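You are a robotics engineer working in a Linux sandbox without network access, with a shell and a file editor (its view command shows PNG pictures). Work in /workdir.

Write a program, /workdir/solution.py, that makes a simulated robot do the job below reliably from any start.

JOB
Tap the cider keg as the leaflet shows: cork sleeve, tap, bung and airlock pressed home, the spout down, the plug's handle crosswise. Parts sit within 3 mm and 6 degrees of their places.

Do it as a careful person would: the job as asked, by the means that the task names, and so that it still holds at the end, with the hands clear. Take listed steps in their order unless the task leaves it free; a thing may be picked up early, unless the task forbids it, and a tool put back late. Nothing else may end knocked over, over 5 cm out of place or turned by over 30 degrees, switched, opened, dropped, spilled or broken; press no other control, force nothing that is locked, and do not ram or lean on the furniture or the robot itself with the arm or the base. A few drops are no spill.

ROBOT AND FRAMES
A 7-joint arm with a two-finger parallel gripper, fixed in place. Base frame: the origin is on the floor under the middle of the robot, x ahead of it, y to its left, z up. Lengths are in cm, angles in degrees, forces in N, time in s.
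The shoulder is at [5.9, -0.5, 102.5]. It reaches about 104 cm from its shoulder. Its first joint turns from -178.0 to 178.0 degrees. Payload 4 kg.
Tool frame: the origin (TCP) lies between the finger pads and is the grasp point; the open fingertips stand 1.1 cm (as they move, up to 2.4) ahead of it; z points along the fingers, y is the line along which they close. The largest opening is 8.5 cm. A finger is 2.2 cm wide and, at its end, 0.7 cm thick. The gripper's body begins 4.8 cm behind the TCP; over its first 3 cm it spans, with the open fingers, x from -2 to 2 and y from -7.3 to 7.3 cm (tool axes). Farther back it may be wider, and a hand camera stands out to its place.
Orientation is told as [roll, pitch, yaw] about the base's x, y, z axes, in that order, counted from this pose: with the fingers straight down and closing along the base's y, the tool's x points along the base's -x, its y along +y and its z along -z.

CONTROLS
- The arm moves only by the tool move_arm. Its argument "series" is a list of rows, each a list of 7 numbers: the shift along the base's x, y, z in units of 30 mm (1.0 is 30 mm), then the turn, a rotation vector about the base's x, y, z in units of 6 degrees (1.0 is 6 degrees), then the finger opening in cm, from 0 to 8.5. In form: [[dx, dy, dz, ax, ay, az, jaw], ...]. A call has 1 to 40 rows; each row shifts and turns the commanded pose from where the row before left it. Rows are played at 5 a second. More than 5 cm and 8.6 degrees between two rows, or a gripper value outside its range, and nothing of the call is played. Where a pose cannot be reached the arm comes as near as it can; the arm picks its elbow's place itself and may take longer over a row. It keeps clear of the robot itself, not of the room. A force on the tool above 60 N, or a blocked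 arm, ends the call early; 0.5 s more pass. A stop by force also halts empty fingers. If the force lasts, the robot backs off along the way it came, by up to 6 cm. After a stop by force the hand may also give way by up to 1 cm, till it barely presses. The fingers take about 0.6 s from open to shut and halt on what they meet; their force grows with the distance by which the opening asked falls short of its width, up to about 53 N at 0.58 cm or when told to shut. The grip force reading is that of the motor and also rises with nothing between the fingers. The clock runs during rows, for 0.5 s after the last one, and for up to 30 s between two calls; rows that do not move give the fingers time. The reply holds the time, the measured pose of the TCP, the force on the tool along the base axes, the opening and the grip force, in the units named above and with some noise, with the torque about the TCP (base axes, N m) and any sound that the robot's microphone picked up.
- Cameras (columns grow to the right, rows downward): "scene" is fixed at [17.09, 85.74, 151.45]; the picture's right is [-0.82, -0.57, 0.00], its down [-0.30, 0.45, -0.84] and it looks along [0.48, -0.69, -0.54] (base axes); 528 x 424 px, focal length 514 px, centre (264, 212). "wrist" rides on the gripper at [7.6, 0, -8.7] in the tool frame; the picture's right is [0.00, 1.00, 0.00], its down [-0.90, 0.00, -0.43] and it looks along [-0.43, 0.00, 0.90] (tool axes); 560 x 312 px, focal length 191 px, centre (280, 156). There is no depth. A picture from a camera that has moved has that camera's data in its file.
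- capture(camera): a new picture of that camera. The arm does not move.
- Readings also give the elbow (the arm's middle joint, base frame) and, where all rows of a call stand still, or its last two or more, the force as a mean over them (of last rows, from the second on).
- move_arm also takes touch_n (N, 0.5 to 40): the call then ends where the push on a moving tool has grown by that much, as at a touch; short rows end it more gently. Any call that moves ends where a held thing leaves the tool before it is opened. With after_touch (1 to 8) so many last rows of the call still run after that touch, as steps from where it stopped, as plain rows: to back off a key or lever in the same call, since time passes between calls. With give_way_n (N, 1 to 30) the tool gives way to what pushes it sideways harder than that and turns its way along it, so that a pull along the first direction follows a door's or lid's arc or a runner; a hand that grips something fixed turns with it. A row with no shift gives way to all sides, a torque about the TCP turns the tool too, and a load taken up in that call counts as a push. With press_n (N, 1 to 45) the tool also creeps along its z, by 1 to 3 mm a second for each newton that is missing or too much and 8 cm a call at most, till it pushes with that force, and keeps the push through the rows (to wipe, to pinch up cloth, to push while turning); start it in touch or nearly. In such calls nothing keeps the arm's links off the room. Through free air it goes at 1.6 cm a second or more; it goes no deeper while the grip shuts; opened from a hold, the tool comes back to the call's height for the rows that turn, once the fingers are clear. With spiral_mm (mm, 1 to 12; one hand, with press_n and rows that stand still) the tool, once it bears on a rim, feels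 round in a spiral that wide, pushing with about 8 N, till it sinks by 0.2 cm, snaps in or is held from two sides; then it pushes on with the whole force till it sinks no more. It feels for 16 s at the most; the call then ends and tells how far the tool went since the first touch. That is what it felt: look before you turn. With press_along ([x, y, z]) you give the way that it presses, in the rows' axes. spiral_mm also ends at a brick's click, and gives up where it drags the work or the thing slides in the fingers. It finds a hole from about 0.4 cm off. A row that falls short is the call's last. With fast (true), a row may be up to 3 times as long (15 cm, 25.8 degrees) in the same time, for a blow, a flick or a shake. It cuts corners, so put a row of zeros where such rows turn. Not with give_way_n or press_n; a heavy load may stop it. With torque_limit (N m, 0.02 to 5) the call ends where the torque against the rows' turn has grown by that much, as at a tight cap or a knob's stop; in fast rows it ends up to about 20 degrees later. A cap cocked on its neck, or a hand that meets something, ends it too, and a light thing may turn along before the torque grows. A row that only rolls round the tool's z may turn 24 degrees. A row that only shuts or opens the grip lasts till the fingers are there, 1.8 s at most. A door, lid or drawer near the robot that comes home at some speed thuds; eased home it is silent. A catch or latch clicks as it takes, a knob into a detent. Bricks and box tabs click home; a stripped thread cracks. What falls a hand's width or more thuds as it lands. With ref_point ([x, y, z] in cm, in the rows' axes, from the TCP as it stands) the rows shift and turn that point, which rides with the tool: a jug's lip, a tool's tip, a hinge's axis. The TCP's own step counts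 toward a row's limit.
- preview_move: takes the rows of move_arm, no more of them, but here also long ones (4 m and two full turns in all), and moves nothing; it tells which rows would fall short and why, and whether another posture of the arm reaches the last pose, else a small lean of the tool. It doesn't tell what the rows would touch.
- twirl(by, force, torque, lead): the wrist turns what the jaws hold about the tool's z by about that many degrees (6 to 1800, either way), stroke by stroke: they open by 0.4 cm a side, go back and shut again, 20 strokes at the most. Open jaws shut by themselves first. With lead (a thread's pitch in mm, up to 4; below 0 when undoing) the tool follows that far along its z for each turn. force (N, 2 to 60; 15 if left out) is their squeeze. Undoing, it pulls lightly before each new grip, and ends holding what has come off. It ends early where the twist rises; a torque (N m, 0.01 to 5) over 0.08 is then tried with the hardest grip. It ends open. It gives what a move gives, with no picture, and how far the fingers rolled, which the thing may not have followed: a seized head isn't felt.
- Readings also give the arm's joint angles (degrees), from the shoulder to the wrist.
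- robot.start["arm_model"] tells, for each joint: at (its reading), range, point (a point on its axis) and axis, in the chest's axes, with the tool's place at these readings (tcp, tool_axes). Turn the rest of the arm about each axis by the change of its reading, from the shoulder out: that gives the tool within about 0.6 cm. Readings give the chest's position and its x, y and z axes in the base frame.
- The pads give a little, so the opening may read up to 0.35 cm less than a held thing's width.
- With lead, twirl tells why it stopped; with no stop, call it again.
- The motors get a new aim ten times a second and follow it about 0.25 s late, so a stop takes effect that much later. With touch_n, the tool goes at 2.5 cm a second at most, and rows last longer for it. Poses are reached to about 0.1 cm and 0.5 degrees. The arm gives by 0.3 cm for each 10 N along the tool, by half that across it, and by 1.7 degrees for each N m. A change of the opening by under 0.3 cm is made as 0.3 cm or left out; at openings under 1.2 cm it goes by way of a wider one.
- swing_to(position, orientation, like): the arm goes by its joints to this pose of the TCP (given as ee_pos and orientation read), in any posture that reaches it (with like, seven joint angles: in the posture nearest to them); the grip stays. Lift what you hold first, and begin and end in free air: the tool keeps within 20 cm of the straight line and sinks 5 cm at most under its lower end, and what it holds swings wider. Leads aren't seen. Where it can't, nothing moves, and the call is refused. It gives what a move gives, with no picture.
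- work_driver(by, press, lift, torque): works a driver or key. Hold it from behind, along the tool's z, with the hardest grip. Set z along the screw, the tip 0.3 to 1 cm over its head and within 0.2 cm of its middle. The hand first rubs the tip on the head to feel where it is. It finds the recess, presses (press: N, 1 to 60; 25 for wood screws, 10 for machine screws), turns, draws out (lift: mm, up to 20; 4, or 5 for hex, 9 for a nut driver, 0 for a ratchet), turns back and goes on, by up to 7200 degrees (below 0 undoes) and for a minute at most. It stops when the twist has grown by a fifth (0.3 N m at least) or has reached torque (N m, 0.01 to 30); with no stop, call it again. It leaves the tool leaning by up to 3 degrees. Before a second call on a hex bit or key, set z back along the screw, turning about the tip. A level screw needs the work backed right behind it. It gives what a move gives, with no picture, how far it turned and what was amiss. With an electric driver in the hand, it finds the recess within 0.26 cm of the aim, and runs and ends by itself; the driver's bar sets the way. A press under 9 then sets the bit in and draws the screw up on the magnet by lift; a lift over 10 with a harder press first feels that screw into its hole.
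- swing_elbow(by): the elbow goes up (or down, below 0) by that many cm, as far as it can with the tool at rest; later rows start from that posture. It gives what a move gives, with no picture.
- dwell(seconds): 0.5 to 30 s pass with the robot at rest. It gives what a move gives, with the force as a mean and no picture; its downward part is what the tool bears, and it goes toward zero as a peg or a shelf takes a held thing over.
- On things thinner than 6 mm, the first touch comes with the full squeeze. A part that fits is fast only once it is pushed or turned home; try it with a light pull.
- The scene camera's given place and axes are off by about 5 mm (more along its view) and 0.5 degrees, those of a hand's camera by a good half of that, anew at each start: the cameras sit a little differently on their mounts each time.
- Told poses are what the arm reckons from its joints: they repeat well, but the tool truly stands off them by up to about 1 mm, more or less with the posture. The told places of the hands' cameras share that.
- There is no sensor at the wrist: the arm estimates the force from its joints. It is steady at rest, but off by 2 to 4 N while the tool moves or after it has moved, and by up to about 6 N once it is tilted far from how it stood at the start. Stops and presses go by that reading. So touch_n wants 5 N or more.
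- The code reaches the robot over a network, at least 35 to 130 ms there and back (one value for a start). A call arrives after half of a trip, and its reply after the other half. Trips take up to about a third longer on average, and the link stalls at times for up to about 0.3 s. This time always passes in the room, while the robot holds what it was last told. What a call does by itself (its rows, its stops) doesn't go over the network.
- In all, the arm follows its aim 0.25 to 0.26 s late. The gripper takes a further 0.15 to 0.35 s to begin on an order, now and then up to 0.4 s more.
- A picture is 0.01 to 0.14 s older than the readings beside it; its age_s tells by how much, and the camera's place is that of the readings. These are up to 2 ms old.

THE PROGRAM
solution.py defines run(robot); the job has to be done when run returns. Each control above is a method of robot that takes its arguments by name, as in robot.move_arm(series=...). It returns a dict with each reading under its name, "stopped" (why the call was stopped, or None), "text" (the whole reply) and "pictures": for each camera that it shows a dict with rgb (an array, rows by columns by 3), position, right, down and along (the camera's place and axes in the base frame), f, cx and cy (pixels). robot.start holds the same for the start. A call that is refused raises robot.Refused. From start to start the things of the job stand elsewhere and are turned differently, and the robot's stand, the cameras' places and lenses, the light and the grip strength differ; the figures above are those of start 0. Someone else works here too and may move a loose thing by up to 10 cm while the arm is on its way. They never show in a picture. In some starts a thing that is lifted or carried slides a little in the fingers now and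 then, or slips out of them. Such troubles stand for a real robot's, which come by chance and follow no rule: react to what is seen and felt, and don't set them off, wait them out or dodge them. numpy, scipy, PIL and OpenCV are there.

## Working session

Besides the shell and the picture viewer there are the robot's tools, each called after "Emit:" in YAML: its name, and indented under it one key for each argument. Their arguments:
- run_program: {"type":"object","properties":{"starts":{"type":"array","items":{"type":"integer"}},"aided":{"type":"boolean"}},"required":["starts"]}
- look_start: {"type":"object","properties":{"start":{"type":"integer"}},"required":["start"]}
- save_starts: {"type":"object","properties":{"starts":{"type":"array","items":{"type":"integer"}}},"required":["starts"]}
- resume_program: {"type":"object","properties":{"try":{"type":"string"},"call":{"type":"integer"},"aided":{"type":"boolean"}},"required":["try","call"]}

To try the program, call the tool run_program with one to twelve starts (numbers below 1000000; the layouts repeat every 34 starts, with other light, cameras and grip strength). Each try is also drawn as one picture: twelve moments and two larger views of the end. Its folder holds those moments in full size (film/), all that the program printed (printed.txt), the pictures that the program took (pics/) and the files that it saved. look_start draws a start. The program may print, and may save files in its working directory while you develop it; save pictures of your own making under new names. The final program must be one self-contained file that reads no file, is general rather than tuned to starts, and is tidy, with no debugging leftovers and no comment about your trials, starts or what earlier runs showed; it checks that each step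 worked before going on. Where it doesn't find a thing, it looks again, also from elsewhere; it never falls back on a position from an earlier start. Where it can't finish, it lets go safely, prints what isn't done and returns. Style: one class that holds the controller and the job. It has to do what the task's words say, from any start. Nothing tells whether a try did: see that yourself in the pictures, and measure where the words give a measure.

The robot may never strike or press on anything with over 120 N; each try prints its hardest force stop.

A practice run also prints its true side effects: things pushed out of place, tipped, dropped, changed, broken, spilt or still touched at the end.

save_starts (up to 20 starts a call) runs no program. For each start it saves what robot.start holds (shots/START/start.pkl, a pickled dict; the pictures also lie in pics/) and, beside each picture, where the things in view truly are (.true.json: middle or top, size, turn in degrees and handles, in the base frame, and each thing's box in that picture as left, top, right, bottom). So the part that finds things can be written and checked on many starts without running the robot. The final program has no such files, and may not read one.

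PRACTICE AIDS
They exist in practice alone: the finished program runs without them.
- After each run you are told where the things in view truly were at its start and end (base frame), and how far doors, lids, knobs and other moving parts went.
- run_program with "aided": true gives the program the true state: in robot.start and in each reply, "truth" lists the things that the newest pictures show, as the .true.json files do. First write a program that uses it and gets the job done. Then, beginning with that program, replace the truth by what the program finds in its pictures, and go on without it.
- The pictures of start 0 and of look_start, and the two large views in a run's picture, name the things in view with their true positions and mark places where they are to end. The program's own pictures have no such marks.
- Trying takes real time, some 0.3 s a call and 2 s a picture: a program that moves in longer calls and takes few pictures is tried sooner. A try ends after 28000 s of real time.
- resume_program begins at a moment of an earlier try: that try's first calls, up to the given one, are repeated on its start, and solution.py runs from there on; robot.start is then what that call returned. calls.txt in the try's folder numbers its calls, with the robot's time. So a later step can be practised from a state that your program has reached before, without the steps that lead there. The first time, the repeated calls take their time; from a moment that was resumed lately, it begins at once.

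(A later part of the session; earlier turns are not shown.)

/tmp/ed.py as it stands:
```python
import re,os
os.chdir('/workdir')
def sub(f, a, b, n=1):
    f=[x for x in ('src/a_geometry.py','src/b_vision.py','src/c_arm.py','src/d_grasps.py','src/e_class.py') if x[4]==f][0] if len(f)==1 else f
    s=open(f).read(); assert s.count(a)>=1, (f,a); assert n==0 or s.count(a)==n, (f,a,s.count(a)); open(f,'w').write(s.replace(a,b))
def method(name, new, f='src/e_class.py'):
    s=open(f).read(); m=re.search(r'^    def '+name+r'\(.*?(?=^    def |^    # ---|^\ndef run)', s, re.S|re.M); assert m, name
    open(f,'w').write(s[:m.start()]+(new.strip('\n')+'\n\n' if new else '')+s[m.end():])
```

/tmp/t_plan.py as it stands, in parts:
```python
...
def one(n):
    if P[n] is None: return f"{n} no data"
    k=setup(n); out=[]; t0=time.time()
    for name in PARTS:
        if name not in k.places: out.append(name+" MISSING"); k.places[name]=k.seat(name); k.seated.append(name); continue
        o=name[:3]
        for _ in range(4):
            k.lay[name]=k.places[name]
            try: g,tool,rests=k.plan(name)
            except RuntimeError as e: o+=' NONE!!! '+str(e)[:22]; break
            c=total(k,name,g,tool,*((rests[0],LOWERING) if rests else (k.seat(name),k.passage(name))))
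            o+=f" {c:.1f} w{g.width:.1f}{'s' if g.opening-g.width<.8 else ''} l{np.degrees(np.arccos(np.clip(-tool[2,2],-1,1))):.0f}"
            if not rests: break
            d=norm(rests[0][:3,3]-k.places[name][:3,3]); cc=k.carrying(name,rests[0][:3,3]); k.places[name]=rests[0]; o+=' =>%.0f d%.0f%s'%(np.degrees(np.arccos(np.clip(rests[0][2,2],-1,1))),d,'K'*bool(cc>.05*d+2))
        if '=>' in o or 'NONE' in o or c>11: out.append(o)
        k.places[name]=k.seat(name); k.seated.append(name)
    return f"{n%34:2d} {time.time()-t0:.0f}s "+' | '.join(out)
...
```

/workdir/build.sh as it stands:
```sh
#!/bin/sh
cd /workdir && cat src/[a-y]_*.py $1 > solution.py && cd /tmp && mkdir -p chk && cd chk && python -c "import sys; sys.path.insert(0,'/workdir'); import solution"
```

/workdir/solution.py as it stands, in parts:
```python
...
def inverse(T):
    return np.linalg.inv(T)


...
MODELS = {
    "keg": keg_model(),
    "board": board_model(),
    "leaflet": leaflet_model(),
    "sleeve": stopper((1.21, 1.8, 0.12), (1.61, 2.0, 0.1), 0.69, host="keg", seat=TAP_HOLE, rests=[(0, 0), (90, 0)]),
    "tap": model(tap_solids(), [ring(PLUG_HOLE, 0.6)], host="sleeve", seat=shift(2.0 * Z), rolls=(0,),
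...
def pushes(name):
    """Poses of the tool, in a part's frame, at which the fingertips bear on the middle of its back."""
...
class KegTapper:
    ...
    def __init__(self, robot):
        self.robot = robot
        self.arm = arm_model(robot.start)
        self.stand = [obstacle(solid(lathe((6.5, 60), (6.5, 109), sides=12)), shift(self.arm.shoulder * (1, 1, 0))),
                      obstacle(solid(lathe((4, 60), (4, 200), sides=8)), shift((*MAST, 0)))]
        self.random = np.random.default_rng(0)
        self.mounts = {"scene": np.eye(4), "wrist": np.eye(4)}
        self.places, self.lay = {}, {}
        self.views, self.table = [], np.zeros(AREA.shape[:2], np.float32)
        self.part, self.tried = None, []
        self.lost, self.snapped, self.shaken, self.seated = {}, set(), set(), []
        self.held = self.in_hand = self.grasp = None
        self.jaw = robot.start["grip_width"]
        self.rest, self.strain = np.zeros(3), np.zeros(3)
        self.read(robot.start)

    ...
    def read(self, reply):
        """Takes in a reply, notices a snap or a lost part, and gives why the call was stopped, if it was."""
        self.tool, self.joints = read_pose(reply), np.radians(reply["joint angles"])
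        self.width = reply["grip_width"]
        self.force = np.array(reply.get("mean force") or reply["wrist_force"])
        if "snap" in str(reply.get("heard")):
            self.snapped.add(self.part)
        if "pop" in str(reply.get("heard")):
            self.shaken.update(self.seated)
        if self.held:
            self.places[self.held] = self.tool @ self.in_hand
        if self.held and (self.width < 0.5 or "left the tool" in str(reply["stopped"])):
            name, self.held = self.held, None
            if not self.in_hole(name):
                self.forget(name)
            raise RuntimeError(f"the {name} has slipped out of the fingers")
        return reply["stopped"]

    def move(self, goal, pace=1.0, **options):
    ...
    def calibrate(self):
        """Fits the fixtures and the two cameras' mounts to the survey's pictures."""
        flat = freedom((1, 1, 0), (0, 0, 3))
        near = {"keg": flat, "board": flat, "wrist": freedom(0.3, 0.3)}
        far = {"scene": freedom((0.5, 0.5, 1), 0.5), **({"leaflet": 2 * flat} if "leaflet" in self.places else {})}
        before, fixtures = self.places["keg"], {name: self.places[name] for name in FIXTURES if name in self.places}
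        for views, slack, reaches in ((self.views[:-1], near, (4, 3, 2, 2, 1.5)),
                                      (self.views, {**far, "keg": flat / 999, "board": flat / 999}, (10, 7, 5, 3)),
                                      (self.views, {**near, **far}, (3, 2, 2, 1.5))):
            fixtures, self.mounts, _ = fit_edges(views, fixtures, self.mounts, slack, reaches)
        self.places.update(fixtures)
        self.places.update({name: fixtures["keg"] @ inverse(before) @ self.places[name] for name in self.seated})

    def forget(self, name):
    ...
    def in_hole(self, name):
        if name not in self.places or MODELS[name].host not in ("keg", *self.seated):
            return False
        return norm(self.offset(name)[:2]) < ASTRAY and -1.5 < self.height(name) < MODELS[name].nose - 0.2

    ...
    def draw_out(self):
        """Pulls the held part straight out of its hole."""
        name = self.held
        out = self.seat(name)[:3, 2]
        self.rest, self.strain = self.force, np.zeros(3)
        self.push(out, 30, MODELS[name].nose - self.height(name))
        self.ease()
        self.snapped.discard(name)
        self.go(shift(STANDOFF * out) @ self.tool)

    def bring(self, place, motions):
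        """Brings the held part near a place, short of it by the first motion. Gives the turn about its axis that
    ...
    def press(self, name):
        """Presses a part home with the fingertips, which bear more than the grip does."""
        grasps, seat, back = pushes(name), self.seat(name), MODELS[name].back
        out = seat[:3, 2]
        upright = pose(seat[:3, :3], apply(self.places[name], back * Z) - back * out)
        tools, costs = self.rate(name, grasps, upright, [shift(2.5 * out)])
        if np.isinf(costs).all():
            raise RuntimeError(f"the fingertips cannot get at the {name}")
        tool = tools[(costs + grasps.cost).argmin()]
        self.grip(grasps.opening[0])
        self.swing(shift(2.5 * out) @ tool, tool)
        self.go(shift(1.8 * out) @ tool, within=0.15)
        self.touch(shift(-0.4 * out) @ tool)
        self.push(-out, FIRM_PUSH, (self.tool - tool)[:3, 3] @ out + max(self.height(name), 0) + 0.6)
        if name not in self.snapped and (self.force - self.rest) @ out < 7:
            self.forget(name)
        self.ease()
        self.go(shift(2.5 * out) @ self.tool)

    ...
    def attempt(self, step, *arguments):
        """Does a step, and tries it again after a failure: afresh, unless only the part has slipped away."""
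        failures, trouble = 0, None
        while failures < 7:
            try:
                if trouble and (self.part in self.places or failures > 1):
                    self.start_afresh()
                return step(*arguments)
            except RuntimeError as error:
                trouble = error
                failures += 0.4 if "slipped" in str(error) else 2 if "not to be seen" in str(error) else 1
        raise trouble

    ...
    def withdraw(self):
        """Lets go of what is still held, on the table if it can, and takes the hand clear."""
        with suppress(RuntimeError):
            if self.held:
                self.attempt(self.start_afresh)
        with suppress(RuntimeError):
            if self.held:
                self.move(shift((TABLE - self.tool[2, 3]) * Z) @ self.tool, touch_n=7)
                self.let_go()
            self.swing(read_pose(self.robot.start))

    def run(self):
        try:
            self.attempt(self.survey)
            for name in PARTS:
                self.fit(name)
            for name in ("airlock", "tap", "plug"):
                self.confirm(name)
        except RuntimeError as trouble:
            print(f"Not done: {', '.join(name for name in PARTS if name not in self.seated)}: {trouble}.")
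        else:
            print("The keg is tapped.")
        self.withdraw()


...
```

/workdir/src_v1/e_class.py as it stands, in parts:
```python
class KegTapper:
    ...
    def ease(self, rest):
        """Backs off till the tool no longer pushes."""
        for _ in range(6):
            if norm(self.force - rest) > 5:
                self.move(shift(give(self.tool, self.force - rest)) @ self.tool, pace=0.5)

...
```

```bash
cd /tmp; cat > fix3.py <<'EOF'
from ed import *
sub('e', '''        self.robot = robot
''', '''        self.robot, self.troubles = robot, (RuntimeError, robot.Refused)
''')
sub('e', '''            except RuntimeError as error:
                trouble = error
''', '''            except self.troubles as error:
                print(f"Trouble: {error}.")
                trouble = error
''')
sub('e', '''        for _ in range(4):
            self.attempt(self.put_in, name)
''', '''        for _ in range(6):
            self.attempt(self.put_in, name)
''')
sub('e', '''                return
            self.snapped.discard(name)
        raise RuntimeError(f"the {name} does not sit right")
''', '''                return
            print(f"Trouble: the {name} has not gone home.")
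            self.snapped.discard(name)
        raise RuntimeError(f"the {name} does not sit right")
''')
sub('e', '''        with suppress(RuntimeError):
            if self.held:
                self.attempt(self.start_afresh)
        with suppress(RuntimeError):
''', '''        with suppress(*self.troubles):
            if self.held:
                self.attempt(self.start_afresh)
        with suppress(*self.troubles):
''')
sub('e', '''        except RuntimeError as trouble:
            print(f"Not done''', '''        except self.troubles as trouble:
            print(f"Not done''')
sub('e', '''        grasps, seat, back = pushes(name), self.seat(name), MODELS[name].back
        out = seat[:3, 2]
''', '''        if not self.in_hole(name):
            return
        grasps, seat, back = pushes(name), self.seat(name), MODELS[name].back
        out = seat[:3, 2]
''')
sub('e', '''        self.places.update({name: fixtures["keg"] @ inverse(before) @ self.places[name] for name in self.seated})
''', '''        for name in self.places.keys() & self.seated:
            self.places[name] = fixtures["keg"] @ inverse(before) @ self.places[name]
''')
EOF
python fix3.py; cd /workdir; ./build.sh; awk 'length>120' solution.py; diff solution_clean_v6.py solution.py; python -c "import solution"; sed -i 's/Record(start=r\[.start.\])/Record(start=r["start"],Refused=KeyError)/' /tmp/t_plan.py; grep -n "Record(start" /tmp/*.py | head
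```

```text
782c782
<         self.robot = robot
---
>         self.robot, self.troubles = robot, (RuntimeError, robot.Refused)
1135c1135,1136
<         self.places.update({name: fixtures["keg"] @ inverse(before) @ self.places[name] for name in self.seated})
---
>         for name in self.places.keys() & self.seated:
>             self.places[name] = fixtures["keg"] @ inverse(before) @ self.places[name]
1476a1478,1479
>         if not self.in_hole(name):
>             return
1591c1594,1595
<             except RuntimeError as error:
---
>             except self.troubles as error:
>                 print(f"Trouble: {error}.")
1598c1602
<         for _ in range(4):
---
>         for _ in range(6):
1602a1607
>             print(f"Trouble: the {name} has not gone home.")
1617c1622
<         with suppress(RuntimeError):
---
>         with suppress(*self.troubles):
1620c1625
<         with suppress(RuntimeError):
---
>         with suppress(*self.troubles):
1633c1638
<         except RuntimeError as trouble:
---
>         except self.troubles as trouble:
/tmp/t53.py:3:k=KegTapper(Record(start=s))
/tmp/t_abs.py:11:            h=l.split()[1]; done.add(h); n=NEXT[h]; s=S[pics[-1]]; k=KegTapper(Record(start=A['start'])); k.places=dict(s['places']); k.mounts=s['mounts']; k.grip=lambda j:0
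/tmp/t_cal.py:4:    r=rec(n); k=KegTapper(Record(start=r['start'])); V=views_of(r); tr=truth_of(r); t0=time.time()
/tmp/t_insp.py:10:            n=l.split()[1]; s=S[pics[-1]]; k=KegTapper(Record(start=A['start'])); k.places=dict(s['places']); k.mounts=s['mounts']; k.grip=lambda j:0
/tmp/t_k.py:5:    k=KegTapper(Record(start=A['start']))
/tmp/t_part.py:6:    r=rec(n); k=KegTapper(Record(start=r['start'])); V=views_of(r); tr=truth_of(r); t0=time.time()
/tmp/t_pf.py:5:    k=KegTapper(Record(start=A['start'])); lo=[]
/tmp/t_plan.py:5:    r=rec(n); k=KegTapper(Record(start=r["start"],Refused=KeyError)); V=views_of(r); k.places=dict(P[n]); k.mounts=CAL[n][1]; k.views=V[2:6]+V[:1]; k.picture=lambda c: V[0]; k.measure_table()
/tmp/t_ref.py:5:    k=KegTapper(Record(start=A['start']))
/tmp/t_scene.py:5:    k=KegTapper(Record(start=s))
```

Emit:
run_program:
  starts: [216,217,218,219,220,221,222,223,224,225,226,227]

```text
start 216: the program ran to its end; ended at 634 s after 329 calls; force stops 0; side effects: none; picture: runs/042_start216/film.png
truly, at the start (base frame, cm): tap plug middle [28.1, 55.3, 76.5], turned 47.0 degrees; cork sleeve middle [36.7, 54.0, 76.4], turned -90.0 degrees; wooden tap middle [37.5, 44.0, 78.1], turned -90.0 degrees; wooden bung middle [50.3, 47.1, 75.7], turned 70.0 degrees; white airlock middle [38.0, 61.9, 75.6], turned 174.0 degrees
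truly, at the end (base frame, cm): tap plug middle [33.0, 23.0, 85.5], turned 90.0 degrees; cork sleeve middle [38.9, 23.0, 84.0], turned -90.0 degrees; wooden tap middle [33.9, 23.0, 83.5], turned -90.0 degrees; wooden bung middle [49.4, 23.0, 95.9], turned 90.0 degrees; white airlock middle [49.4, 23.0, 99.3], turned 148.0 degrees
The keg is tapped.

start 217: the program ran to its end; ended at 647 s after 321 calls; force stops 0; side effects: none; picture: runs/042_start217/film.png
truly, at the start (base frame, cm): tap plug middle [56.6, 32.2, 76.5], turned -155.0 degrees; cork sleeve middle [37.5, 46.0, 76.4], turned -96.0 degrees; wooden tap middle [37.2, 36.0, 78.1], turned -96.0 degrees; wooden bung middle [28.6, 31.3, 75.7], turned 45.0 degrees; white airlock middle [39.1, 51.5, 75.6], turned -17.0 degrees
truly, at the end (base frame, cm): tap plug middle [32.9, 18.0, 85.5], turned -90.0 degrees; cork sleeve middle [38.9, 18.0, 84.0], turned -90.0 degrees; wooden tap middle [33.9, 18.0, 83.5], turned -90.0 degrees; wooden bung middle [49.4, 18.0, 95.9], turned 90.0 degrees; white airlock middle [49.4, 18.0, 99.3], turned -85.0 degrees
The keg is tapped.

start 218: the program ran to its end; ended at 712 s after 373 calls; force stops 0; side effects: none; picture: runs/042_start218/film.png
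truly, at the start (base frame, cm): tap plug middle [48.6, 13.5, 76.5], turned 16.0 degrees; cork sleeve middle [39.5, 33.0, 76.4], turned -50.0 degrees; wooden tap middle [46.5, 25.8, 78.1], turned -50.0 degrees; wooden bung middle [58.3, 24.3, 75.7], turned 71.0 degrees; white airlock middle [35.4, 40.5, 75.6], turned -179.0 degrees
truly, at the end (base frame, cm): tap plug middle [60.1, 7.7, 85.5], turned -45.0 degrees; cork sleeve middle [64.2, 11.9, 84.0], turned -45.0 degrees; wooden tap middle [60.7, 8.4, 83.5], turned -45.0 degrees; wooden bung middle [71.7, 19.4, 95.9], turned 135.0 degrees; white airlock middle [71.7, 19.4, 99.3], turned -96.0 degrees
The keg is tapped.

start 219: the program ran to its end; ended at 1035 s after 557 calls; force stops 0; side effects: none; picture: runs/042_start219/film.png
truly, at the start (base frame, cm): tap plug middle [75.3, 5.0, 76.5], turned 93.0 degrees; cork sleeve middle [49.4, 4.3, 76.4], turned -92.0 degrees; wooden tap middle [49.8, -5.8, 78.1], turned -92.0 degrees; wooden bung middle [69.1, -4.4, 75.7], turned -140.0 degrees; white airlock middle [66.3, -15.8, 75.6], turned -137.0 degrees
truly, at the end (base frame, cm): tap plug middle [47.9, -27.0, 85.5], turned 90.0 degrees; cork sleeve middle [53.9, -27.0, 84.0], turned -90.0 degrees; wooden tap middle [48.9, -27.0, 83.5], turned -90.0 degrees; wooden bung middle [64.4, -27.0, 95.9], turned 180.0 degrees; white airlock middle [64.4, -26.9, 99.3], turned 174.0 degrees
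Trouble: the bung has not gone home.
Trouble: the bung has not gone home.
The keg is tapped.

start 220: the program ran to its end; ended at 826 s after 411 calls; force stops 0; side effects: none; picture: runs/042_start220/film.png
truly, at the start (base frame, cm): tap plug middle [46.0, 69.2, 76.5], turned 58.0 degrees; cork sleeve middle [43.3, 58.0, 76.4], turned -85.0 degrees; wooden tap middle [45.0, 48.1, 78.1], turned -85.0 degrees; wooden bung middle [32.5, 55.7, 75.7], turned 141.0 degrees; white airlock middle [63.6, 51.5, 75.6], turned 94.0 degrees
truly, at the end (base frame, cm): tap plug middle [38.0, 28.0, 85.5], turned -90.0 degrees; cork sleeve middle [43.9, 28.0, 84.0], turned -90.0 degrees; wooden tap middle [38.9, 28.0, 83.5], turned -90.0 degrees; wooden bung middle [54.4, 28.0, 95.9], turned 0.0 degrees; white airlock middle [54.4, 27.9, 99.3], turned -153.0 degrees
The keg is tapped.

start 221: the program ran to its end; ended at 728 s after 388 calls; force stops 0; side effects: none; picture: runs/042_start221/film.png
truly, at the start (base frame, cm): tap plug middle [42.3, 56.9, 76.5], turned 91.0 degrees; cork sleeve middle [38.5, 42.5, 76.4], turned -94.0 degrees; wooden tap middle [38.5, 32.5, 78.1], turned -94.0 degrees; wooden bung middle [55.4, 38.9, 75.7], turned 165.0 degrees; white airlock middle [51.9, 50.1, 75.6], turned -44.0 degrees
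truly, at the end (base frame, cm): tap plug middle [38.0, 13.0, 85.5], turned -90.0 degrees; cork sleeve middle [43.9, 13.0, 84.0], turned -90.0 degrees; wooden tap middle [38.9, 13.0, 83.5], turned -90.0 degrees; wooden bung middle [54.4, 13.0, 95.9], turned 180.0 degrees; white airlock middle [54.4, 13.0, 99.3], turned 140.0 degrees
Trouble: the bung has not gone home.
The keg is tapped.

start 222: the program ran to its end; ended at 813 s after 407 calls; force stops 0; side effects: none; picture: runs/042_start222/film.png
truly, at the start (base frame, cm): tap plug middle [52.2, -7.6, 76.5], turned -80.0 degrees; cork sleeve middle [54.9, 19.8, 76.4], turned -89.0 degrees; wooden tap middle [55.8, 9.8, 78.1], turned -89.0 degrees; wooden bung middle [68.9, 26.4, 75.7], turned 80.0 degrees; white airlock middle [67.5, 5.0, 75.6], turned 165.0 degrees
truly, at the end (base frame, cm): tap plug middle [52.9, -12.0, 85.5], turned -90.0 degrees; cork sleeve middle [58.9, -12.0, 84.0], turned -90.0 degrees; wooden tap middle [53.9, -12.0, 83.5], turned -90.0 degrees; wooden bung middle [69.4, -12.0, 95.9], turned 90.0 degrees; white airlock middle [69.4, -11.9, 99.3], turned -132.0 degrees
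The keg is tapped.

start 223: the program ran to its end; ended at 759 s after 392 calls; force stops 0; side effects: none; picture: runs/042_start223/film.png
truly, at the start (base frame, cm): tap plug middle [28.5, 40.6, 76.5], turned -71.0 degrees; cork sleeve middle [45.2, 47.2, 76.4], turned -81.0 degrees; wooden tap middle [47.5, 37.4, 78.1], turned -81.0 degrees; wooden bung middle [62.6, 48.1, 75.7], turned -35.0 degrees; white airlock middle [58.7, 39.5, 75.6], turned -174.0 degrees; fittings board middle [48.4, 41.6, 75.7], turned -81.0 degrees
truly, at the end (base frame, cm): tap plug middle [33.0, 13.0, 85.5], turned 90.0 degrees; cork sleeve middle [38.9, 13.0, 84.0], turned -90.0 degrees; wooden tap middle [33.9, 13.0, 83.5], turned -90.0 degrees; wooden bung middle [49.4, 13.0, 95.9], turned -90.0 degrees; white airlock middle [49.4, 13.0, 99.3], turned -110.0 degrees; fittings board middle [48.4, 41.6, 75.7], turned -81.0 degrees
The keg is tapped.

start 224: the program ran to its end; ended at 629 s after 327 calls; force stops 0; side effects: none; picture: runs/042_start224/film.png
truly, at the start (base frame, cm): tap plug middle [52.2, 41.1, 76.5], turned -121.0 degrees; cork sleeve middle [36.1, 53.7, 76.4], turned -101.0 degrees; wooden tap middle [35.1, 43.7, 78.1], turned -101.0 degrees; wooden bung middle [41.3, 63.5, 75.7], turned 136.0 degrees; white airlock middle [25.5, 53.5, 75.6], turned -159.0 degrees
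truly, at the end (base frame, cm): tap plug middle [33.0, 23.0, 85.5], turned -89.0 degrees; cork sleeve middle [38.9, 23.0, 84.0], turned -90.0 degrees; wooden tap middle [33.9, 23.0, 83.5], turned -90.0 degrees; wooden bung middle [49.4, 23.0, 95.9], turned 180.0 degrees; white airlock middle [49.4, 23.0, 99.3], turned 143.0 degrees
The keg is tapped.

start 225: the program ran to its end; ended at 567 s after 284 calls; force stops 0; side effects: none; picture: runs/042_start225/film.png
truly, at the start (base frame, cm): tap plug middle [51.8, 33.9, 76.5], turned 127.0 degrees; cork sleeve middle [36.7, 49.0, 76.4], turned -90.0 degrees; wooden tap middle [37.5, 39.0, 78.1], turned -90.0 degrees; wooden bung middle [35.9, 29.6, 75.7], turned 4.0 degrees; white airlock middle [34.6, 58.5, 75.6], turned -142.0 degrees
truly, at the end (base frame, cm): tap plug middle [33.0, 18.0, 85.5], turned -90.0 degrees; cork sleeve middle [38.9, 18.0, 84.0], turned -90.0 degrees; wooden tap middle [33.9, 18.0, 83.5], turned -90.0 degrees; wooden bung middle [49.4, 17.9, 95.9], turned -90.0 degrees; white airlock middle [49.5, 17.8, 99.3], turned 132.0 degrees
The keg is tapped.

start 226: the program ran to its end; ended at 670 s after 336 calls; force stops 0; side effects: none; picture: runs/042_start226/film.png
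truly, at the start (base frame, cm): tap plug middle [31.9, 44.9, 76.5], turned 126.0 degrees; cork sleeve middle [34.0, 35.4, 76.4], turned -87.0 degrees; wooden tap middle [35.4, 25.4, 78.1], turned -87.0 degrees; wooden bung middle [51.8, 32.3, 75.7], turned -21.0 degrees; white airlock middle [46.2, 39.5, 75.6], turned -80.0 degrees
truly, at the end (base frame, cm): tap plug middle [33.0, 8.0, 85.5], turned -90.0 degrees; cork sleeve middle [38.9, 8.0, 84.0], turned -90.0 degrees; wooden tap middle [33.9, 8.0, 83.5], turned -90.0 degrees; wooden bung middle [49.4, 8.0, 95.9], turned 0.0 degrees; white airlock middle [49.4, 8.0, 99.3], turned -79.0 degrees
The keg is tapped.

start 227: the program ran to its end; ended at 1076 s after 614 calls; force stops 0; side effects: keg bung on the floor; picture: runs/042_start227/film.png
truly, at the start (base frame, cm): tap plug middle [59.0, 24.9, 76.5], turned -26.0 degrees; cork sleeve middle [34.2, 34.8, 76.4], turned -82.0 degrees; wooden tap middle [36.3, 25.0, 78.1], turned -82.0 degrees; wooden bung middle [28.9, 15.0, 75.8], turned -26.0 degrees; white airlock middle [55.7, 34.5, 75.6], turned -12.0 degrees
truly, at the end (base frame, cm): tap plug middle [32.9, 8.0, 85.5], turned 90.0 degrees; cork sleeve middle [38.9, 8.0, 84.0], turned -90.0 degrees; wooden tap middle [33.9, 8.0, 83.5], turned -90.0 degrees; white airlock middle [55.7, 34.5, 75.6], turned -12.0 degrees
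Trouble: the sleeve has slipped out of the fingers.
Trouble: the sleeve has slipped out of the fingers.
Trouble: the bung has slipped out of the fingers.
Trouble: the bung is not to be seen.
Trouble: the bung is not to be seen.
Trouble: the bung is not to be seen.
Trouble: the bung is not to be seen.
Not done: bung, airlock: the bung is not to be seen.
```

View /workdir/runs/042_start227/film.png

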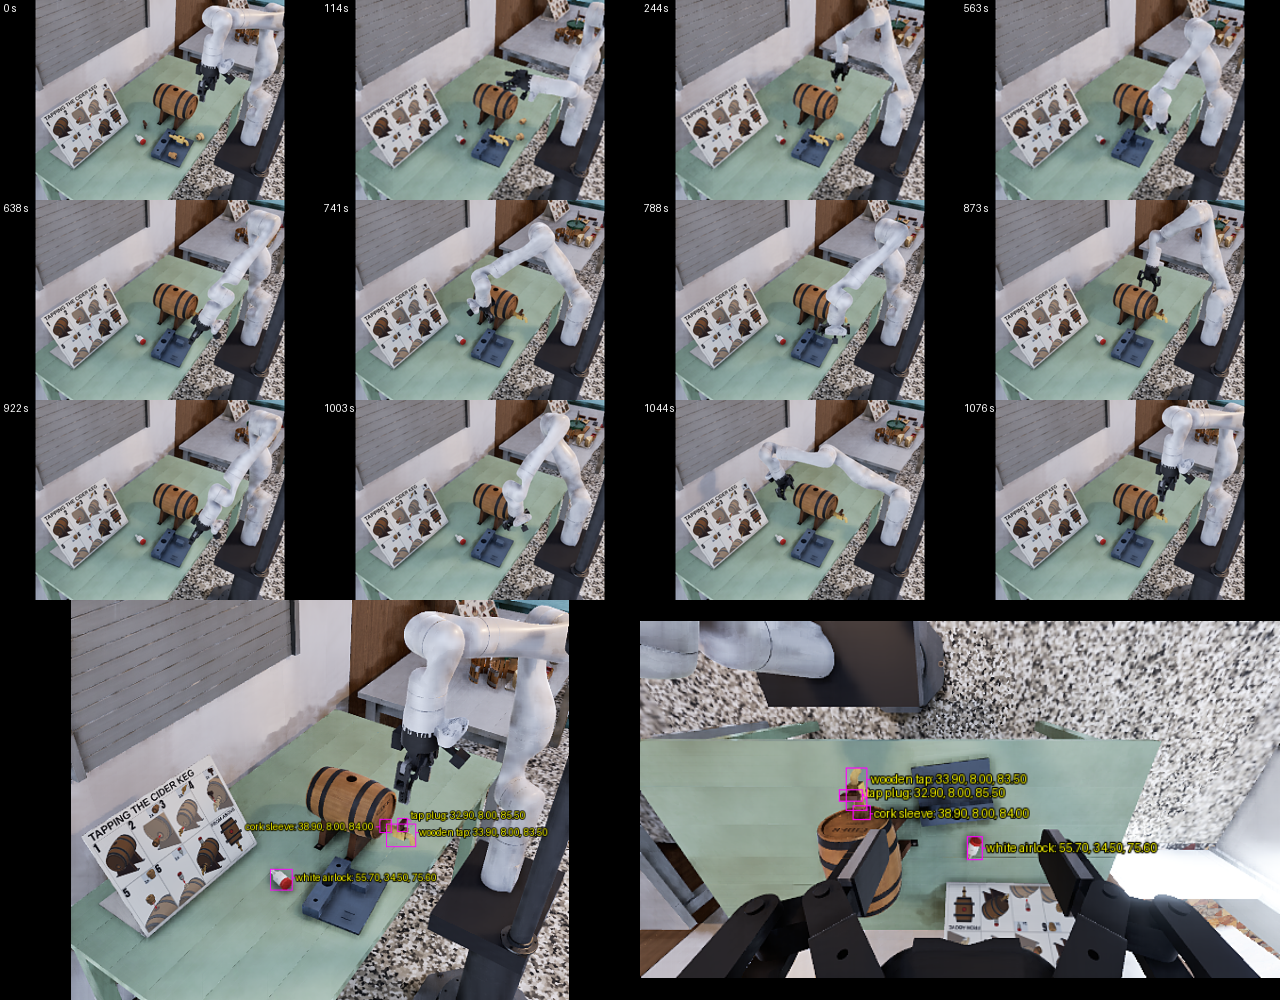

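```bash
cd /workdir/runs; grep -n -A150 "^> fit bung" 040_start137/log.txt | cut -c1-190 | grep -v "picture\|> ease\|in hand" | head -130
```

```text
208:> fit bung @215 t427
209-  > put_in bung @215 t427
210-    > fetch bung @215 t427
211-      plan bung w4.0 o5.4 c2.6 z [ 0.05 -0.04 -1.  ] rests 0 [] cpu 8
212-      > pick bung @215 t427
214-        #222 [50.76 45.16 84.42] w5.45 f [-0.42 -1.34 -0.47]   
215-        #223 [51.05 44.71 80.4 ] w5.45 f [ 0.4 -1.3 -0.3]   
216-        #224 [51.05 44.77 78.34] w5.45 f [ 0.5 -0.8 -0.9]   
217-        #225 [51.07 44.77 78.41] w3.72 f [ 0.24 -0.78  0.07]   
218-        #226 [51.08 44.77 78.41] w3.72 f [ 0.08 -1.35 -0.04]   
219-        > lift @226 t453
220-          #227 [50.78 45.1  84.4 ] w3.72 f [-0.2 -1.4 -0.8]   
223-      < pick True cpu 1.9
224-    > enter bung @228 t456
225-      > bring @228 t456
226-      < bring <[ 0.  0. -0.] z[-0. -0.  1.] y[-0.71  0.71 -0.  ]> cpu 0.2
227-      #236 [ 49.39  13.1  101.95] w3.72 rel [0.02 0.14 3.12] F [-1.   0.1  0.4]   
230-      #238 [ 49.36  12.88 101.  ] w3.72 rel [ 0.01 -0.06  2.17] F [-0.5  1.4 -1.4]   
231-      #239 [49.16 12.98 99.04] w3.84 rel [-0.08  0.02  0.22] F [-0.71  1.23 -7.29] stopped in row 3: it sank and bears again, or is h  
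232-      #240 [49.32 12.93 99.02] w3.91 rel [ 0.   -0.04  0.19] F [1.11 2.9  0.6 ]   
233-    > twist_in bung @240 t488
234-      > push @240 t488
236-      #241 [49.29 12.97 99.07] w3.91 rel [-0.04 -0.01  0.24] F [-4.9  -0.29 20.7 ]   
237-      #242 [ 49.32  12.9  100.17] w3.91 rel [ 0.03 -0.05  1.34] F [-0.7  0.1  1.6]   
238-      #243 [49.34 12.92 99.02] w3.91 rel [ 0.05 -0.03  0.19] F [-0.3  0.4 -0.3]   
239-      > push @243 t493
241-      #244 [ 49.33  12.92 100.12] w3.91 rel [ 0.04 -0.02  1.29] F [-0.6  1.5  0.5]   
242-      #245 [ 49.27  12.86 100.18] w3.91 rel [ 0.01 -0.06  1.35] F [-0.1  1.1  0.5]   
243-      #246 [49.28 12.91 99.06] w3.91 rel [0.02 0.01 0.23] F [-2.   -1.59  0.1 ]   
244-      > push @246 t497
246-      #247 [ 49.2   12.86 100.13] w3.91 rel [-0.06 -0.06  1.3 ] F [0.6 1.  1.4]   
247-      #248 [ 49.24  12.82 100.18] w3.91 rel [-0.01 -0.05  1.35] F [-0.49  2.7   1.2 ]   
248-      #249 [49.23 12.91 99.13] w3.91 rel [-0.02  0.05  0.3 ] F [-0.41 -2.1  -0.4 ]   
249-      > push @249 t502
250-        #250 [49.25 12.94 98.52] w3.91 rel [ 0.    0.07 -0.31] F [-2.5   1.01 -0.2 ]   
252-      #251 [49.23 13.01 99.69] w3.89 rel [-0.02  0.14  0.86] F [-0.8  0.6  0.6]   
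253-      #252 [49.28 12.97 99.64] w3.89 rel [0.04 0.13 0.81] F [-0.6  1.2  1.6]   
254-      #253 [49.28 12.96 98.5 ] w3.89 rel [ 0.03  0.12 -0.33] F [ 0.9  1.4 -0.6]   
255-      > push @253 t507
257-    > let_go @253 t507
258-      #254 [49.28 12.96 98.5 ] w5.47 f [-0.83 -0.69 -0.67]   
259-      #255 [ 49.24  12.97 104.63] w5.47 f [ 1.5 -1.5 -0.4]   
260-  > drive_home bung @255 t512
261-    #256 [ 49.24  12.97 104.6 ] w8.52 f [ 1.47 -1.38 -0.46]   
264-    sits bung False off [-0.12  0.05 -0.01] ang [-5.94  0.95 -0.  ] sup 0.84 err [-0.14 -0.1  -0.01]
265-    > press bung @263 t525
266-      #264 [ 45.5   11.46 103.47] w0.00 f [-5.49 -1.76  2.98]   
267-      #269 [ 49.29  13.01 101.7 ] w0.00 f [ 1.2  0.1 -1.1]   
268-      #270 [49.32 12.98 99.98] w0.00 f [-0.1 -1.5  1.3] stopped in row 9: the force on the tool changed by  
269-      > push @270 t538
270-        #271 [49.31 12.94 99.95] w0.00 f [ 0.3 -2.9  6.6]   
271-        #272 [49.29 12.84 99.93] w0.00 f [-0.5 -2.7 13.2]   
272-        #273 [49.29 12.82 99.93] w0.00 f [-1.1 -2.  20.1]   
273-        #274 [49.28 12.8  99.93] w0.00 f [-1.1 -0.9 26.7]   
274-        #275 [49.27 12.79 99.93] w0.00 f [ 0.1 -0.8 32.9]   
275-        #276 [49.28 12.79 99.93] w0.00 f [-0.6 -1.2 39.3]   
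276-        #277 [49.27 12.79 99.92] w0.00 f [-1.3 -1.2 45.7]   
277-        #278 [49.26 12.77 99.92] w0.00 f [-1.6 -0.5 50.2]   
279-        #279 [49.31 12.89 99.93] w0.00 f [ 1.1 -0.7  3. ]   
280-      #280 [ 49.19  12.91 102.2 ] w0.00 f [ 1.5 -1.6 -1.6]   
281-    #281 [ 49.19  12.91 102.17] w8.52 f [ 1.58 -1.56 -1.58]   
284-    sits bung False off [-0.11 -0.02 -0.05] ang [ 8.06  0.2  -0.  ] sup 0.90 err [-0.13 -0.09 -0.05]
285-    > press bung @288 t564
286-      #289 [ 48.02  10.49 104.12] w0.00 f [-4.81 -1.21  1.98]   
287-      #293 [ 49.32  12.53 101.7 ] w0.00 f [ 0.8 -2.4 -0.4]   
288-      #294 [49.31 12.6  99.96] w0.00 f [ 1.6 -0.8  0.2] stopped in row 9: the force on the tool changed by  
289-      > push @294 t575
290-        #295 [49.3  12.64 99.89] w0.00 f [-1.7 -0.6  8.8]   
291-        #296 [49.29 12.65 99.89] w0.00 f [-0.9 -1.4 14.9]   
292-        #297 [49.28 12.65 99.89] w0.00 f [-1.4 -2.6 21.7]   
293-        #298 [49.28 12.65 99.89] w0.00 f [-3.  -3.1 28.4]   
294-        #299 [49.26 12.65 99.89] w0.00 f [-1.4 -3.2 34.5]   
295-        #300 [49.27 12.63 99.88] w0.00 f [-0.8 -2.8 42. ]   
296-        #301 [49.26 12.63 99.88] w0.00 f [-1.2 -3.8 47.4]   
297-        #302 [49.25 12.62 99.88] w0.00 f [-1.4 -3.4 51.8]   
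299-        #303 [49.21 12.61 99.89] w0.00 f [ 1.5 -0.2  3.2]   
300-      #304 [ 49.16  12.53 102.25] w0.00 f [-0.2 -2.  -1.5]   
301-    #305 [ 49.16  12.53 102.21] w8.52 f [-0.12 -1.93 -1.51]   
304-    sits bung False off [-0.15 -0.13 -0.07] ang [10.51  0.19 -0.  ] sup 0.87 err [-0.08 -0.1   0.03]
305-  < drive_home False cpu 2.3
306-  > put_in bung @314 t605
307-    > fetch bung @314 t605
308-      plan bung w4.0 o5.4 c2.6 z [-0.    0.18 -0.98] rests 0 [] cpu 8
309-      > pick bung @314 t605
310-        #317 [ 49.3   11.09 104.56] w5.45 f [-1.17 -0.52 -0.49]   
311-        #318 [ 49.19  11.75 100.6 ] w5.45 f [-1.  -0.1  1. ]   
312-        #319 [49.21 12.2  98.66] w5.45 f [ 0.2 -1.5  0.8]   
313-        #320 [49.23 12.19 98.68] w3.67 f [ 0.28 -1.45  0.82]   
314-        #321 [49.23 12.19 98.68] w3.67 f [ 0.32 -1.45  0.84]   
315-        > draw_out @321 t626
316-          > push @321 t626
317-            #322 [49.34 12.15 99.3 ] w3.67 rel [-0.04 -0.16  0.58] F [1.1 1.5 0.4]   
318-            #323 [49.21 12.04 99.85] w3.67 rel [-0.18 -0.27  1.13] F [0.1 0.7 0.2]   
319-            #324 [ 49.19  12.05 100.34] w3.67 rel [-0.19 -0.26  1.62] F [2.   0.99 0.4 ]   
320-            #325 [ 49.01  12.05 100.88] w3.67 rel [-0.38 -0.25  2.16] F [ 1.5 -0.8 -0.6]   
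322-          #326 [ 49.03  12.06 102.42] w3.67 rel [-0.35 -0.24  3.7 ] F [1.  1.2 0.5]   
325-      < pick True cpu 0.1
326-    > enter bung @327 t631
327-      > bring @327 t631
328-      < bring <[-0. -0. -0.] z[ 0. -0.  1.] y[-1.  0. -0.]> cpu 0.2
329-      #334 [ 49.29  12.86 101.89] w3.67 rel [ 0.02 -0.01  3.05] F [0.3 0.1 0.3]   
332-      #336 [ 49.35  12.93 101.08] w3.67 rel [ 0.01 -0.    2.25] F [0.4 1.6 0.4]   
333-      #337 [49.41 13.04 98.72] w3.67 rel [ 0.07  0.07 -0.11] F [ 0.32  1.78 -6.61]   
334-      #338 [49.4  13.02 98.72] w3.67 rel [-0.01  0.01 -0.11] F [ 6.43 10.08 -7.3 ]   
335-    > twist_in bung @338 t665
336-      > push @338 t665
338-        #339 [49.43 13.01 98.73] w3.67 rel [-0.    0.01 -0.1 ] F [ 4.63  9.89 -0.6 ]   
339-      #340 [49.43 13.05 99.54] w3.67 rel [-0.01  0.05  0.71] F [3.82 8.49 5.3 ]   
340-      #341 [49.44 13.11 99.9 ] w3.67 rel [0.04 0.12 1.07] F [ 3.72  7.49 -1.4 ]   
341-      #342 [49.43 13.08 99.87] w3.67 rel [0.04 0.09 1.04] F [0.  0.7 0.9] stopped in row 3: the force on the tool changed by  
342-      > push @342 t670
343-        #343 [49.47 13.04 99.18] w3.67 rel [0.06 0.02 0.35] F [ 3.72  5.59 -4.3 ]   
344-        #344 [49.47 13.03 98.84] w3.67 rel [0.06 0.01 0.01] F [ 3.52  7.09 -4.7 ]   
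346-        #345 [49.47 13.02 98.82] w3.67 rel [ 0.06  0.01 -0.01] F [ 2.11  3.39 -2.  ]   
347-      #346 [49.49 13.03 99.77] w3.67 rel [0.07 0.02 0.94] F [0.91 2.8  3.3 ]   
348-      #347 [49.5  13.19 99.98] w3.67 rel [0.15 0.2  1.15] F [ 0.8  1.5 -0.9]   
349-      #348 [49.48 13.17 98.81] w3.67 rel [ 0.13  0.18 -0.02] F [ 0.4  0.7 -1.4]   
350-      > push @348 t677
352-      #349 [49.47 13.16 99.98] w3.67 rel [0.12 0.17 1.15] F [-0.7  0.7  1. ]   
353-      #350 [ 49.48  13.11 100.  ] w3.72 rel [0.18 0.12 1.17] F [-0.59  2.9  -1.1 ]   
354-      #351 [ 49.48  13.11 100.  ] w3.72 rel [0.18 0.12 1.17] F [-0.09  2.3   0.3 ] stopped in row 4: the force on the tool changed by  
355-      > push @351 t681
356-        #352 [ 49.48  13.11 100.  ] w3.72 rel [0.19 0.12 1.17] F [  0.01   2.7  -11.  ]   
357-        #353 [49.47 13.11 99.99] w3.72 rel [0.19 0.12 1.16] F [  0.41   4.1  -17.6 ]   
```

Emit:
run_program:
  starts: [228,229,230,231,232,233,234,235,236,237,238,239]

```text
start 228: the program ran to its end; ended at 719 s after 366 calls; force stops 0; side effects: none; picture: runs/043_start228/film.png
truly, at the start (base frame, cm): tap plug middle [47.4, -5.1, 76.5], turned 25.0 degrees; cork sleeve middle [51.7, 24.0, 76.4], turned -90.0 degrees; wooden tap middle [52.5, 14.0, 78.1], turned -90.0 degrees; wooden bung middle [41.5, 24.8, 75.7], turned 123.0 degrees; white airlock middle [51.2, 31.8, 75.6], turned 153.0 degrees; fittings board middle [54.0, 18.0, 75.7], turned -90.0 degrees
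truly, at the end (base frame, cm): tap plug middle [48.0, -7.0, 85.5], turned -90.0 degrees; cork sleeve middle [53.9, -7.0, 84.0], turned -90.0 degrees; wooden tap middle [48.9, -7.0, 83.5], turned -90.0 degrees; wooden bung middle [64.4, -7.0, 95.9], turned 0.0 degrees; white airlock middle [64.4, -7.0, 99.3], turned -129.0 degrees; fittings board middle [54.0, 18.0, 75.7], turned -90.0 degrees
Trouble: the bung has slipped out of the fingers.
The keg is tapped.

start 229: the program ran to its end; ended at 594 s after 301 calls; force stops 0; side effects: none; picture: runs/043_start229/film.png
truly, at the start (base frame, cm): tap plug middle [38.3, 33.5, 76.5], turned -151.0 degrees; cork sleeve middle [28.4, 60.8, 76.4], turned -45.0 degrees; wooden tap middle [36.1, 54.3, 78.1], turned -45.0 degrees; wooden bung middle [25.1, 41.7, 75.7], turned 84.0 degrees; white airlock middle [21.0, 52.1, 75.6], turned 161.0 degrees
truly, at the end (base frame, cm): tap plug middle [45.9, 29.0, 85.5], turned 135.0 degrees; cork sleeve middle [50.1, 33.1, 84.0], turned -45.0 degrees; wooden tap middle [46.6, 29.6, 83.5], turned -45.0 degrees; wooden bung middle [57.5, 40.6, 95.9], turned 135.0 degrees; white airlock middle [57.5, 40.6, 99.3], turned 138.0 degrees
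The keg is tapped.

start 230: the program ran to its end; ended at 656 s after 335 calls; force stops 0; side effects: none; picture: runs/043_start230/film.png
truly, at the start (base frame, cm): tap plug middle [56.1, 37.0, 76.5], turned -101.0 degrees; cork sleeve middle [40.0, 48.4, 76.4], turned -96.0 degrees; wooden tap middle [39.7, 38.4, 78.1], turned -96.0 degrees; wooden bung middle [34.3, 31.4, 75.7], turned 47.0 degrees; white airlock middle [54.6, 47.9, 75.6], turned 164.0 degrees; fittings board middle [41.6, 42.2, 75.7], turned -96.0 degrees
truly, at the end (base frame, cm): tap plug middle [38.0, 18.0, 85.5], turned -90.0 degrees; cork sleeve middle [43.9, 18.0, 84.0], turned -90.0 degrees; wooden tap middle [38.9, 18.0, 83.5], turned -90.0 degrees; wooden bung middle [54.4, 18.0, 95.9], turned 90.0 degrees; white airlock middle [54.4, 18.0, 99.3], turned 152.0 degrees; fittings board middle [41.6, 42.2, 75.7], turned -96.0 degrees
The keg is tapped.

start 231: the program ran to its end; ended at 670 s after 351 calls; force stops 0; side effects: none; picture: runs/043_start231/film.png
truly, at the start (base frame, cm): tap plug middle [72.3, 24.8, 76.5], turned -24.0 degrees; cork sleeve middle [38.6, 19.7, 76.4], turned -44.0 degrees; wooden tap middle [46.3, 13.3, 78.1], turned -44.0 degrees; wooden bung middle [54.3, 6.2, 75.7], turned -29.0 degrees; white airlock middle [50.8, 2.0, 75.6], turned -26.0 degrees; fittings board middle [44.5, 17.1, 75.7], turned -44.0 degrees
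truly, at the end (base frame, cm): tap plug middle [60.1, -6.4, 85.5], turned 135.0 degrees; cork sleeve middle [64.2, -2.2, 84.0], turned -45.0 degrees; wooden tap middle [60.8, -5.7, 83.5], turned -45.0 degrees; wooden bung middle [71.7, 5.2, 95.9], turned -45.0 degrees; white airlock middle [71.7, 5.2, 99.3], turned -14.0 degrees; fittings board middle [44.5, 17.1, 75.7], turned -44.0 degrees
The keg is tapped.

start 232: the program ran to its end; ended at 782 s after 409 calls; force stops 0; side effects: none; picture: runs/043_start232/film.png
truly, at the start (base frame, cm): tap plug middle [81.4, 8.2, 76.5], turned -80.0 degrees; cork sleeve middle [70.3, 5.4, 76.4], turned -139.0 degrees; wooden tap middle [63.2, -1.7, 78.1], turned -139.0 degrees; wooden bung middle [58.1, -10.0, 75.8], turned -2.0 degrees; white airlock middle [64.3, 14.3, 75.6], turned 111.0 degrees
truly, at the end (base frame, cm): tap plug middle [39.6, -7.0, 85.4], turned -134.0 degrees; cork sleeve middle [43.7, -11.2, 84.0], turned -135.0 degrees; wooden tap middle [40.2, -7.7, 83.5], turned -135.0 degrees; wooden bung middle [51.2, -18.7, 95.9], turned -45.0 degrees; white airlock middle [51.2, -18.6, 99.3], turned 166.0 degrees
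Trouble: the bung has slipped out of the fingers.
The keg is tapped.

start 233: the program ran to its end; ended at 735 s after 363 calls; force stops 0; side effects: none; picture: runs/043_start233/film.png
truly, at the start (base frame, cm): tap plug middle [52.2, 2.7, 76.5], turned 155.0 degrees; cork sleeve middle [48.5, 24.6, 76.4], turned -39.0 degrees; wooden tap middle [56.7, 18.9, 78.1], turned -39.0 degrees; wooden bung middle [42.1, 27.1, 75.7], turned 157.0 degrees; white airlock middle [69.1, 17.9, 75.6], turned -8.0 degrees
truly, at the end (base frame, cm): tap plug middle [60.1, -6.4, 85.5], turned 135.0 degrees; cork sleeve middle [64.2, -2.2, 84.0], turned -45.0 degrees; wooden tap middle [60.7, -5.7, 83.5], turned -45.0 degrees; wooden bung middle [71.7, 5.2, 95.9], turned -135.0 degrees; white airlock middle [71.7, 5.3, 99.3], turned 134.0 degrees
Trouble: the airlock has slipped out of the fingers.
The keg is tapped.

start 234: the program ran to its end; ended at 604 s after 323 calls; force stops 0; side effects: none; picture: runs/043_start234/film.png
truly, at the start (base frame, cm): tap plug middle [30.6, 57.6, 76.5], turned 66.0 degrees; cork sleeve middle [35.3, 47.9, 76.4], turned -97.0 degrees; wooden tap middle [34.8, 37.9, 78.1], turned -97.0 degrees; wooden bung middle [54.0, 36.5, 75.7], turned 13.0 degrees; white airlock middle [52.4, 49.2, 75.6], turned 60.0 degrees
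truly, at the end (base frame, cm): tap plug middle [33.0, 18.0, 85.5], turned -90.0 degrees; cork sleeve middle [38.9, 18.0, 84.0], turned -90.0 degrees; wooden tap middle [33.9, 18.0, 83.5], turned -90.0 degrees; wooden bung middle [49.4, 18.0, 95.8], turned 90.0 degrees; white airlock middle [49.4, 17.9, 99.3], turned 119.0 degrees
The keg is tapped.

start 235: the program ran to its end; ended at 540 s after 287 calls; force stops 0; side effects: none; picture: runs/043_start235/film.png
truly, at the start (base frame, cm): tap plug middle [56.9, 52.4, 76.5], turned 79.0 degrees; cork sleeve middle [36.7, 49.0, 76.4], turned -90.0 degrees; wooden tap middle [37.5, 39.0, 78.1], turned -90.0 degrees; wooden bung middle [27.1, 44.8, 75.7], turned -105.0 degrees; white airlock middle [53.7, 41.9, 75.6], turned -59.0 degrees
truly, at the end (base frame, cm): tap plug middle [32.9, 18.0, 85.5], turned 90.0 degrees; cork sleeve middle [38.9, 18.0, 84.0], turned -90.0 degrees; wooden tap middle [33.9, 18.0, 83.5], turned -90.0 degrees; wooden bung middle [49.4, 18.0, 95.9], turned -90.0 degrees; white airlock middle [49.4, 17.9, 99.3], turned -80.0 degrees
The keg is tapped.

start 236: the program ran to its end; ended at 561 s after 293 calls; force stops 0; side effects: none; picture: runs/043_start236/film.png
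truly, at the start (base frame, cm): tap plug middle [41.1, 35.2, 77.3], turned 160.0 degrees; cork sleeve middle [42.4, 41.1, 76.4], turned -88.0 degrees; wooden tap middle [43.5, 31.1, 78.1], turned -88.0 degrees; wooden bung middle [57.6, 43.4, 75.7], turned 161.0 degrees; white airlock middle [48.3, 53.6, 75.6], turned -163.0 degrees
truly, at the end (base frame, cm): tap plug middle [37.9, 13.0, 85.5], turned 90.0 degrees; cork sleeve middle [43.9, 13.0, 84.0], turned -90.0 degrees; wooden tap middle [38.9, 13.0, 83.5], turned -90.0 degrees; wooden bung middle [54.4, 13.0, 95.9], turned 180.0 degrees; white airlock middle [54.4, 13.1, 99.3], turned 132.0 degrees
The keg is tapped.

start 237: the program ran to its end; ended at 1649 s after 850 calls; force stops 0; side effects: none; picture: runs/043_start237/film.png
truly, at the start (base frame, cm): tap plug middle [35.1, 57.5, 76.5], turned -61.0 degrees; cork sleeve middle [40.4, 48.3, 76.4], turned -90.0 degrees; wooden tap middle [41.2, 38.3, 78.1], turned -90.0 degrees; wooden bung middle [27.1, 44.4, 75.7], turned 105.0 degrees; white airlock middle [44.6, 58.7, 75.6], turned 135.0 degrees
truly, at the end (base frame, cm): tap plug middle [33.0, 18.0, 85.4], turned -91.0 degrees; cork sleeve middle [38.9, 18.0, 84.0], turned -90.0 degrees; wooden tap middle [33.9, 18.0, 83.5], turned -90.0 degrees; wooden bung middle [49.4, 18.0, 95.9], turned 180.0 degrees; white airlock middle [49.4, 18.0, 99.3], turned 135.0 degrees
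Trouble: the sleeve has slipped out of the fingers.
Trouble: the plug has slipped out of the fingers.
Trouble: there is no place to lay the plug down.
Trouble: the plug has slipped out of the fingers.
Trouble: the plug has slipped out of the fingers.
Trouble: the plug has slipped out of the fingers.
Trouble: the plug has slipped out of the fingers.
Trouble: the bung has not gone home.
The keg is tapped.

start 238: the program ran to its end; ended at 666 s after 330 calls; force stops 0; side effects: none; picture: runs/043_start238/film.png
truly, at the start (base frame, cm): tap plug middle [67.9, 18.7, 76.5], turned 30.0 degrees; cork sleeve middle [51.5, 25.6, 76.4], turned -90.0 degrees; wooden tap middle [52.3, 15.6, 78.1], turned -90.0 degrees; wooden bung middle [58.7, 37.9, 75.7], turned -142.0 degrees; white airlock middle [66.3, 11.9, 75.6], turned -178.0 degrees
truly, at the end (base frame, cm): tap plug middle [52.9, -2.0, 85.6], turned -90.0 degrees; cork sleeve middle [58.9, -2.0, 84.0], turned -90.0 degrees; wooden tap middle [53.9, -2.0, 83.5], turned -90.0 degrees; wooden bung middle [69.4, -2.0, 95.9], turned 180.0 degrees; white airlock middle [69.4, -2.0, 99.3], turned -122.0 degrees
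The keg is tapped.

start 239: the program ran to its end; ended at 755 s after 397 calls; force stops 0; side effects: none; picture: runs/043_start239/film.png
truly, at the start (base frame, cm): tap plug middle [41.5, 23.9, 75.0], turned 2.0 degrees; cork sleeve middle [35.3, 45.4, 76.4], turned -96.0 degrees; wooden tap middle [35.1, 35.4, 78.1], turned -96.0 degrees; wooden bung middle [51.3, 44.9, 75.7], turned 152.0 degrees; white airlock middle [33.9, 54.1, 75.6], turned 172.0 degrees; fittings board middle [37.0, 39.2, 75.7], turned -96.0 degrees
truly, at the end (base frame, cm): tap plug middle [33.0, 13.0, 85.5], turned -90.0 degrees; cork sleeve middle [38.9, 13.0, 84.0], turned -90.0 degrees; wooden tap middle [33.9, 13.0, 83.5], turned -90.0 degrees; wooden bung middle [49.4, 13.0, 95.8], turned 180.0 degrees; white airlock middle [49.4, 13.0, 99.3], turned -135.0 degrees; fittings board middle [37.0, 39.2, 75.7], turned -96.0 degrees
Trouble: there is no clear way for the arm.
The keg is tapped.
```

```bash
cd /workdir; md5sum solution.py runs/042_start216/solution.py runs/043_start239/solution.py; grep -n -i "open(\|pickle\|truth\|import time" solution.py; for d in runs/04[23]_*; do echo "$(basename $d) slips=$(grep -c slipped $d/printed.txt) refits=$(grep -c 'not gone home' $d/printed.txt) met=$(grep -c 'met something\|was stopped' $d/printed.txt) $(tail -1 $d/printed.txt)"; done
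```

```text
4151652309d7d621b210abe4c8b62c13  solution.py
4151652309d7d621b210abe4c8b62c13  runs/042_start216/solution.py
4151652309d7d621b210abe4c8b62c13  runs/043_start239/solution.py
042_start216 slips=0 refits=0 met=0 The keg is tapped.
042_start217 slips=0 refits=0 met=0 The keg is tapped.
042_start218 slips=0 refits=0 met=0 The keg is tapped.
042_start219 slips=0 refits=2 met=0 The keg is tapped.
042_start220 slips=0 refits=0 met=0 The keg is tapped.
042_start221 slips=0 refits=1 met=0 The keg is tapped.
042_start222 slips=0 refits=0 met=0 The keg is tapped.
042_start223 slips=0 refits=0 met=0 The keg is tapped.
042_start224 slips=0 refits=0 met=0 The keg is tapped.
042_start225 slips=0 refits=0 met=0 The keg is tapped.
042_start226 slips=0 refits=0 met=0 The keg is tapped.
042_start227 slips=3 refits=0 met=0 Not done: bung, airlock: the bung is not to be seen.
043_start228 slips=1 refits=0 met=0 The keg is tapped.
043_start229 slips=0 refits=0 met=0 The keg is tapped.
043_start230 slips=0 refits=0 met=0 The keg is tapped.
043_start231 slips=0 refits=0 met=0 The keg is tapped.
043_start232 slips=1 refits=0 met=0 The keg is tapped.
043_start233 slips=1 refits=0 met=0 The keg is tapped.
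043_start234 slips=0 refits=0 met=0 The keg is tapped.
043_start235 slips=0 refits=0 met=0 The keg is tapped.
043_start236 slips=0 refits=0 met=0 The keg is tapped.
043_start237 slips=6 refits=1 met=0 The keg is tapped.
043_start238 slips=0 refits=0 met=0 The keg is tapped.
043_start239 slips=0 refits=0 met=0 The keg is tapped.
```

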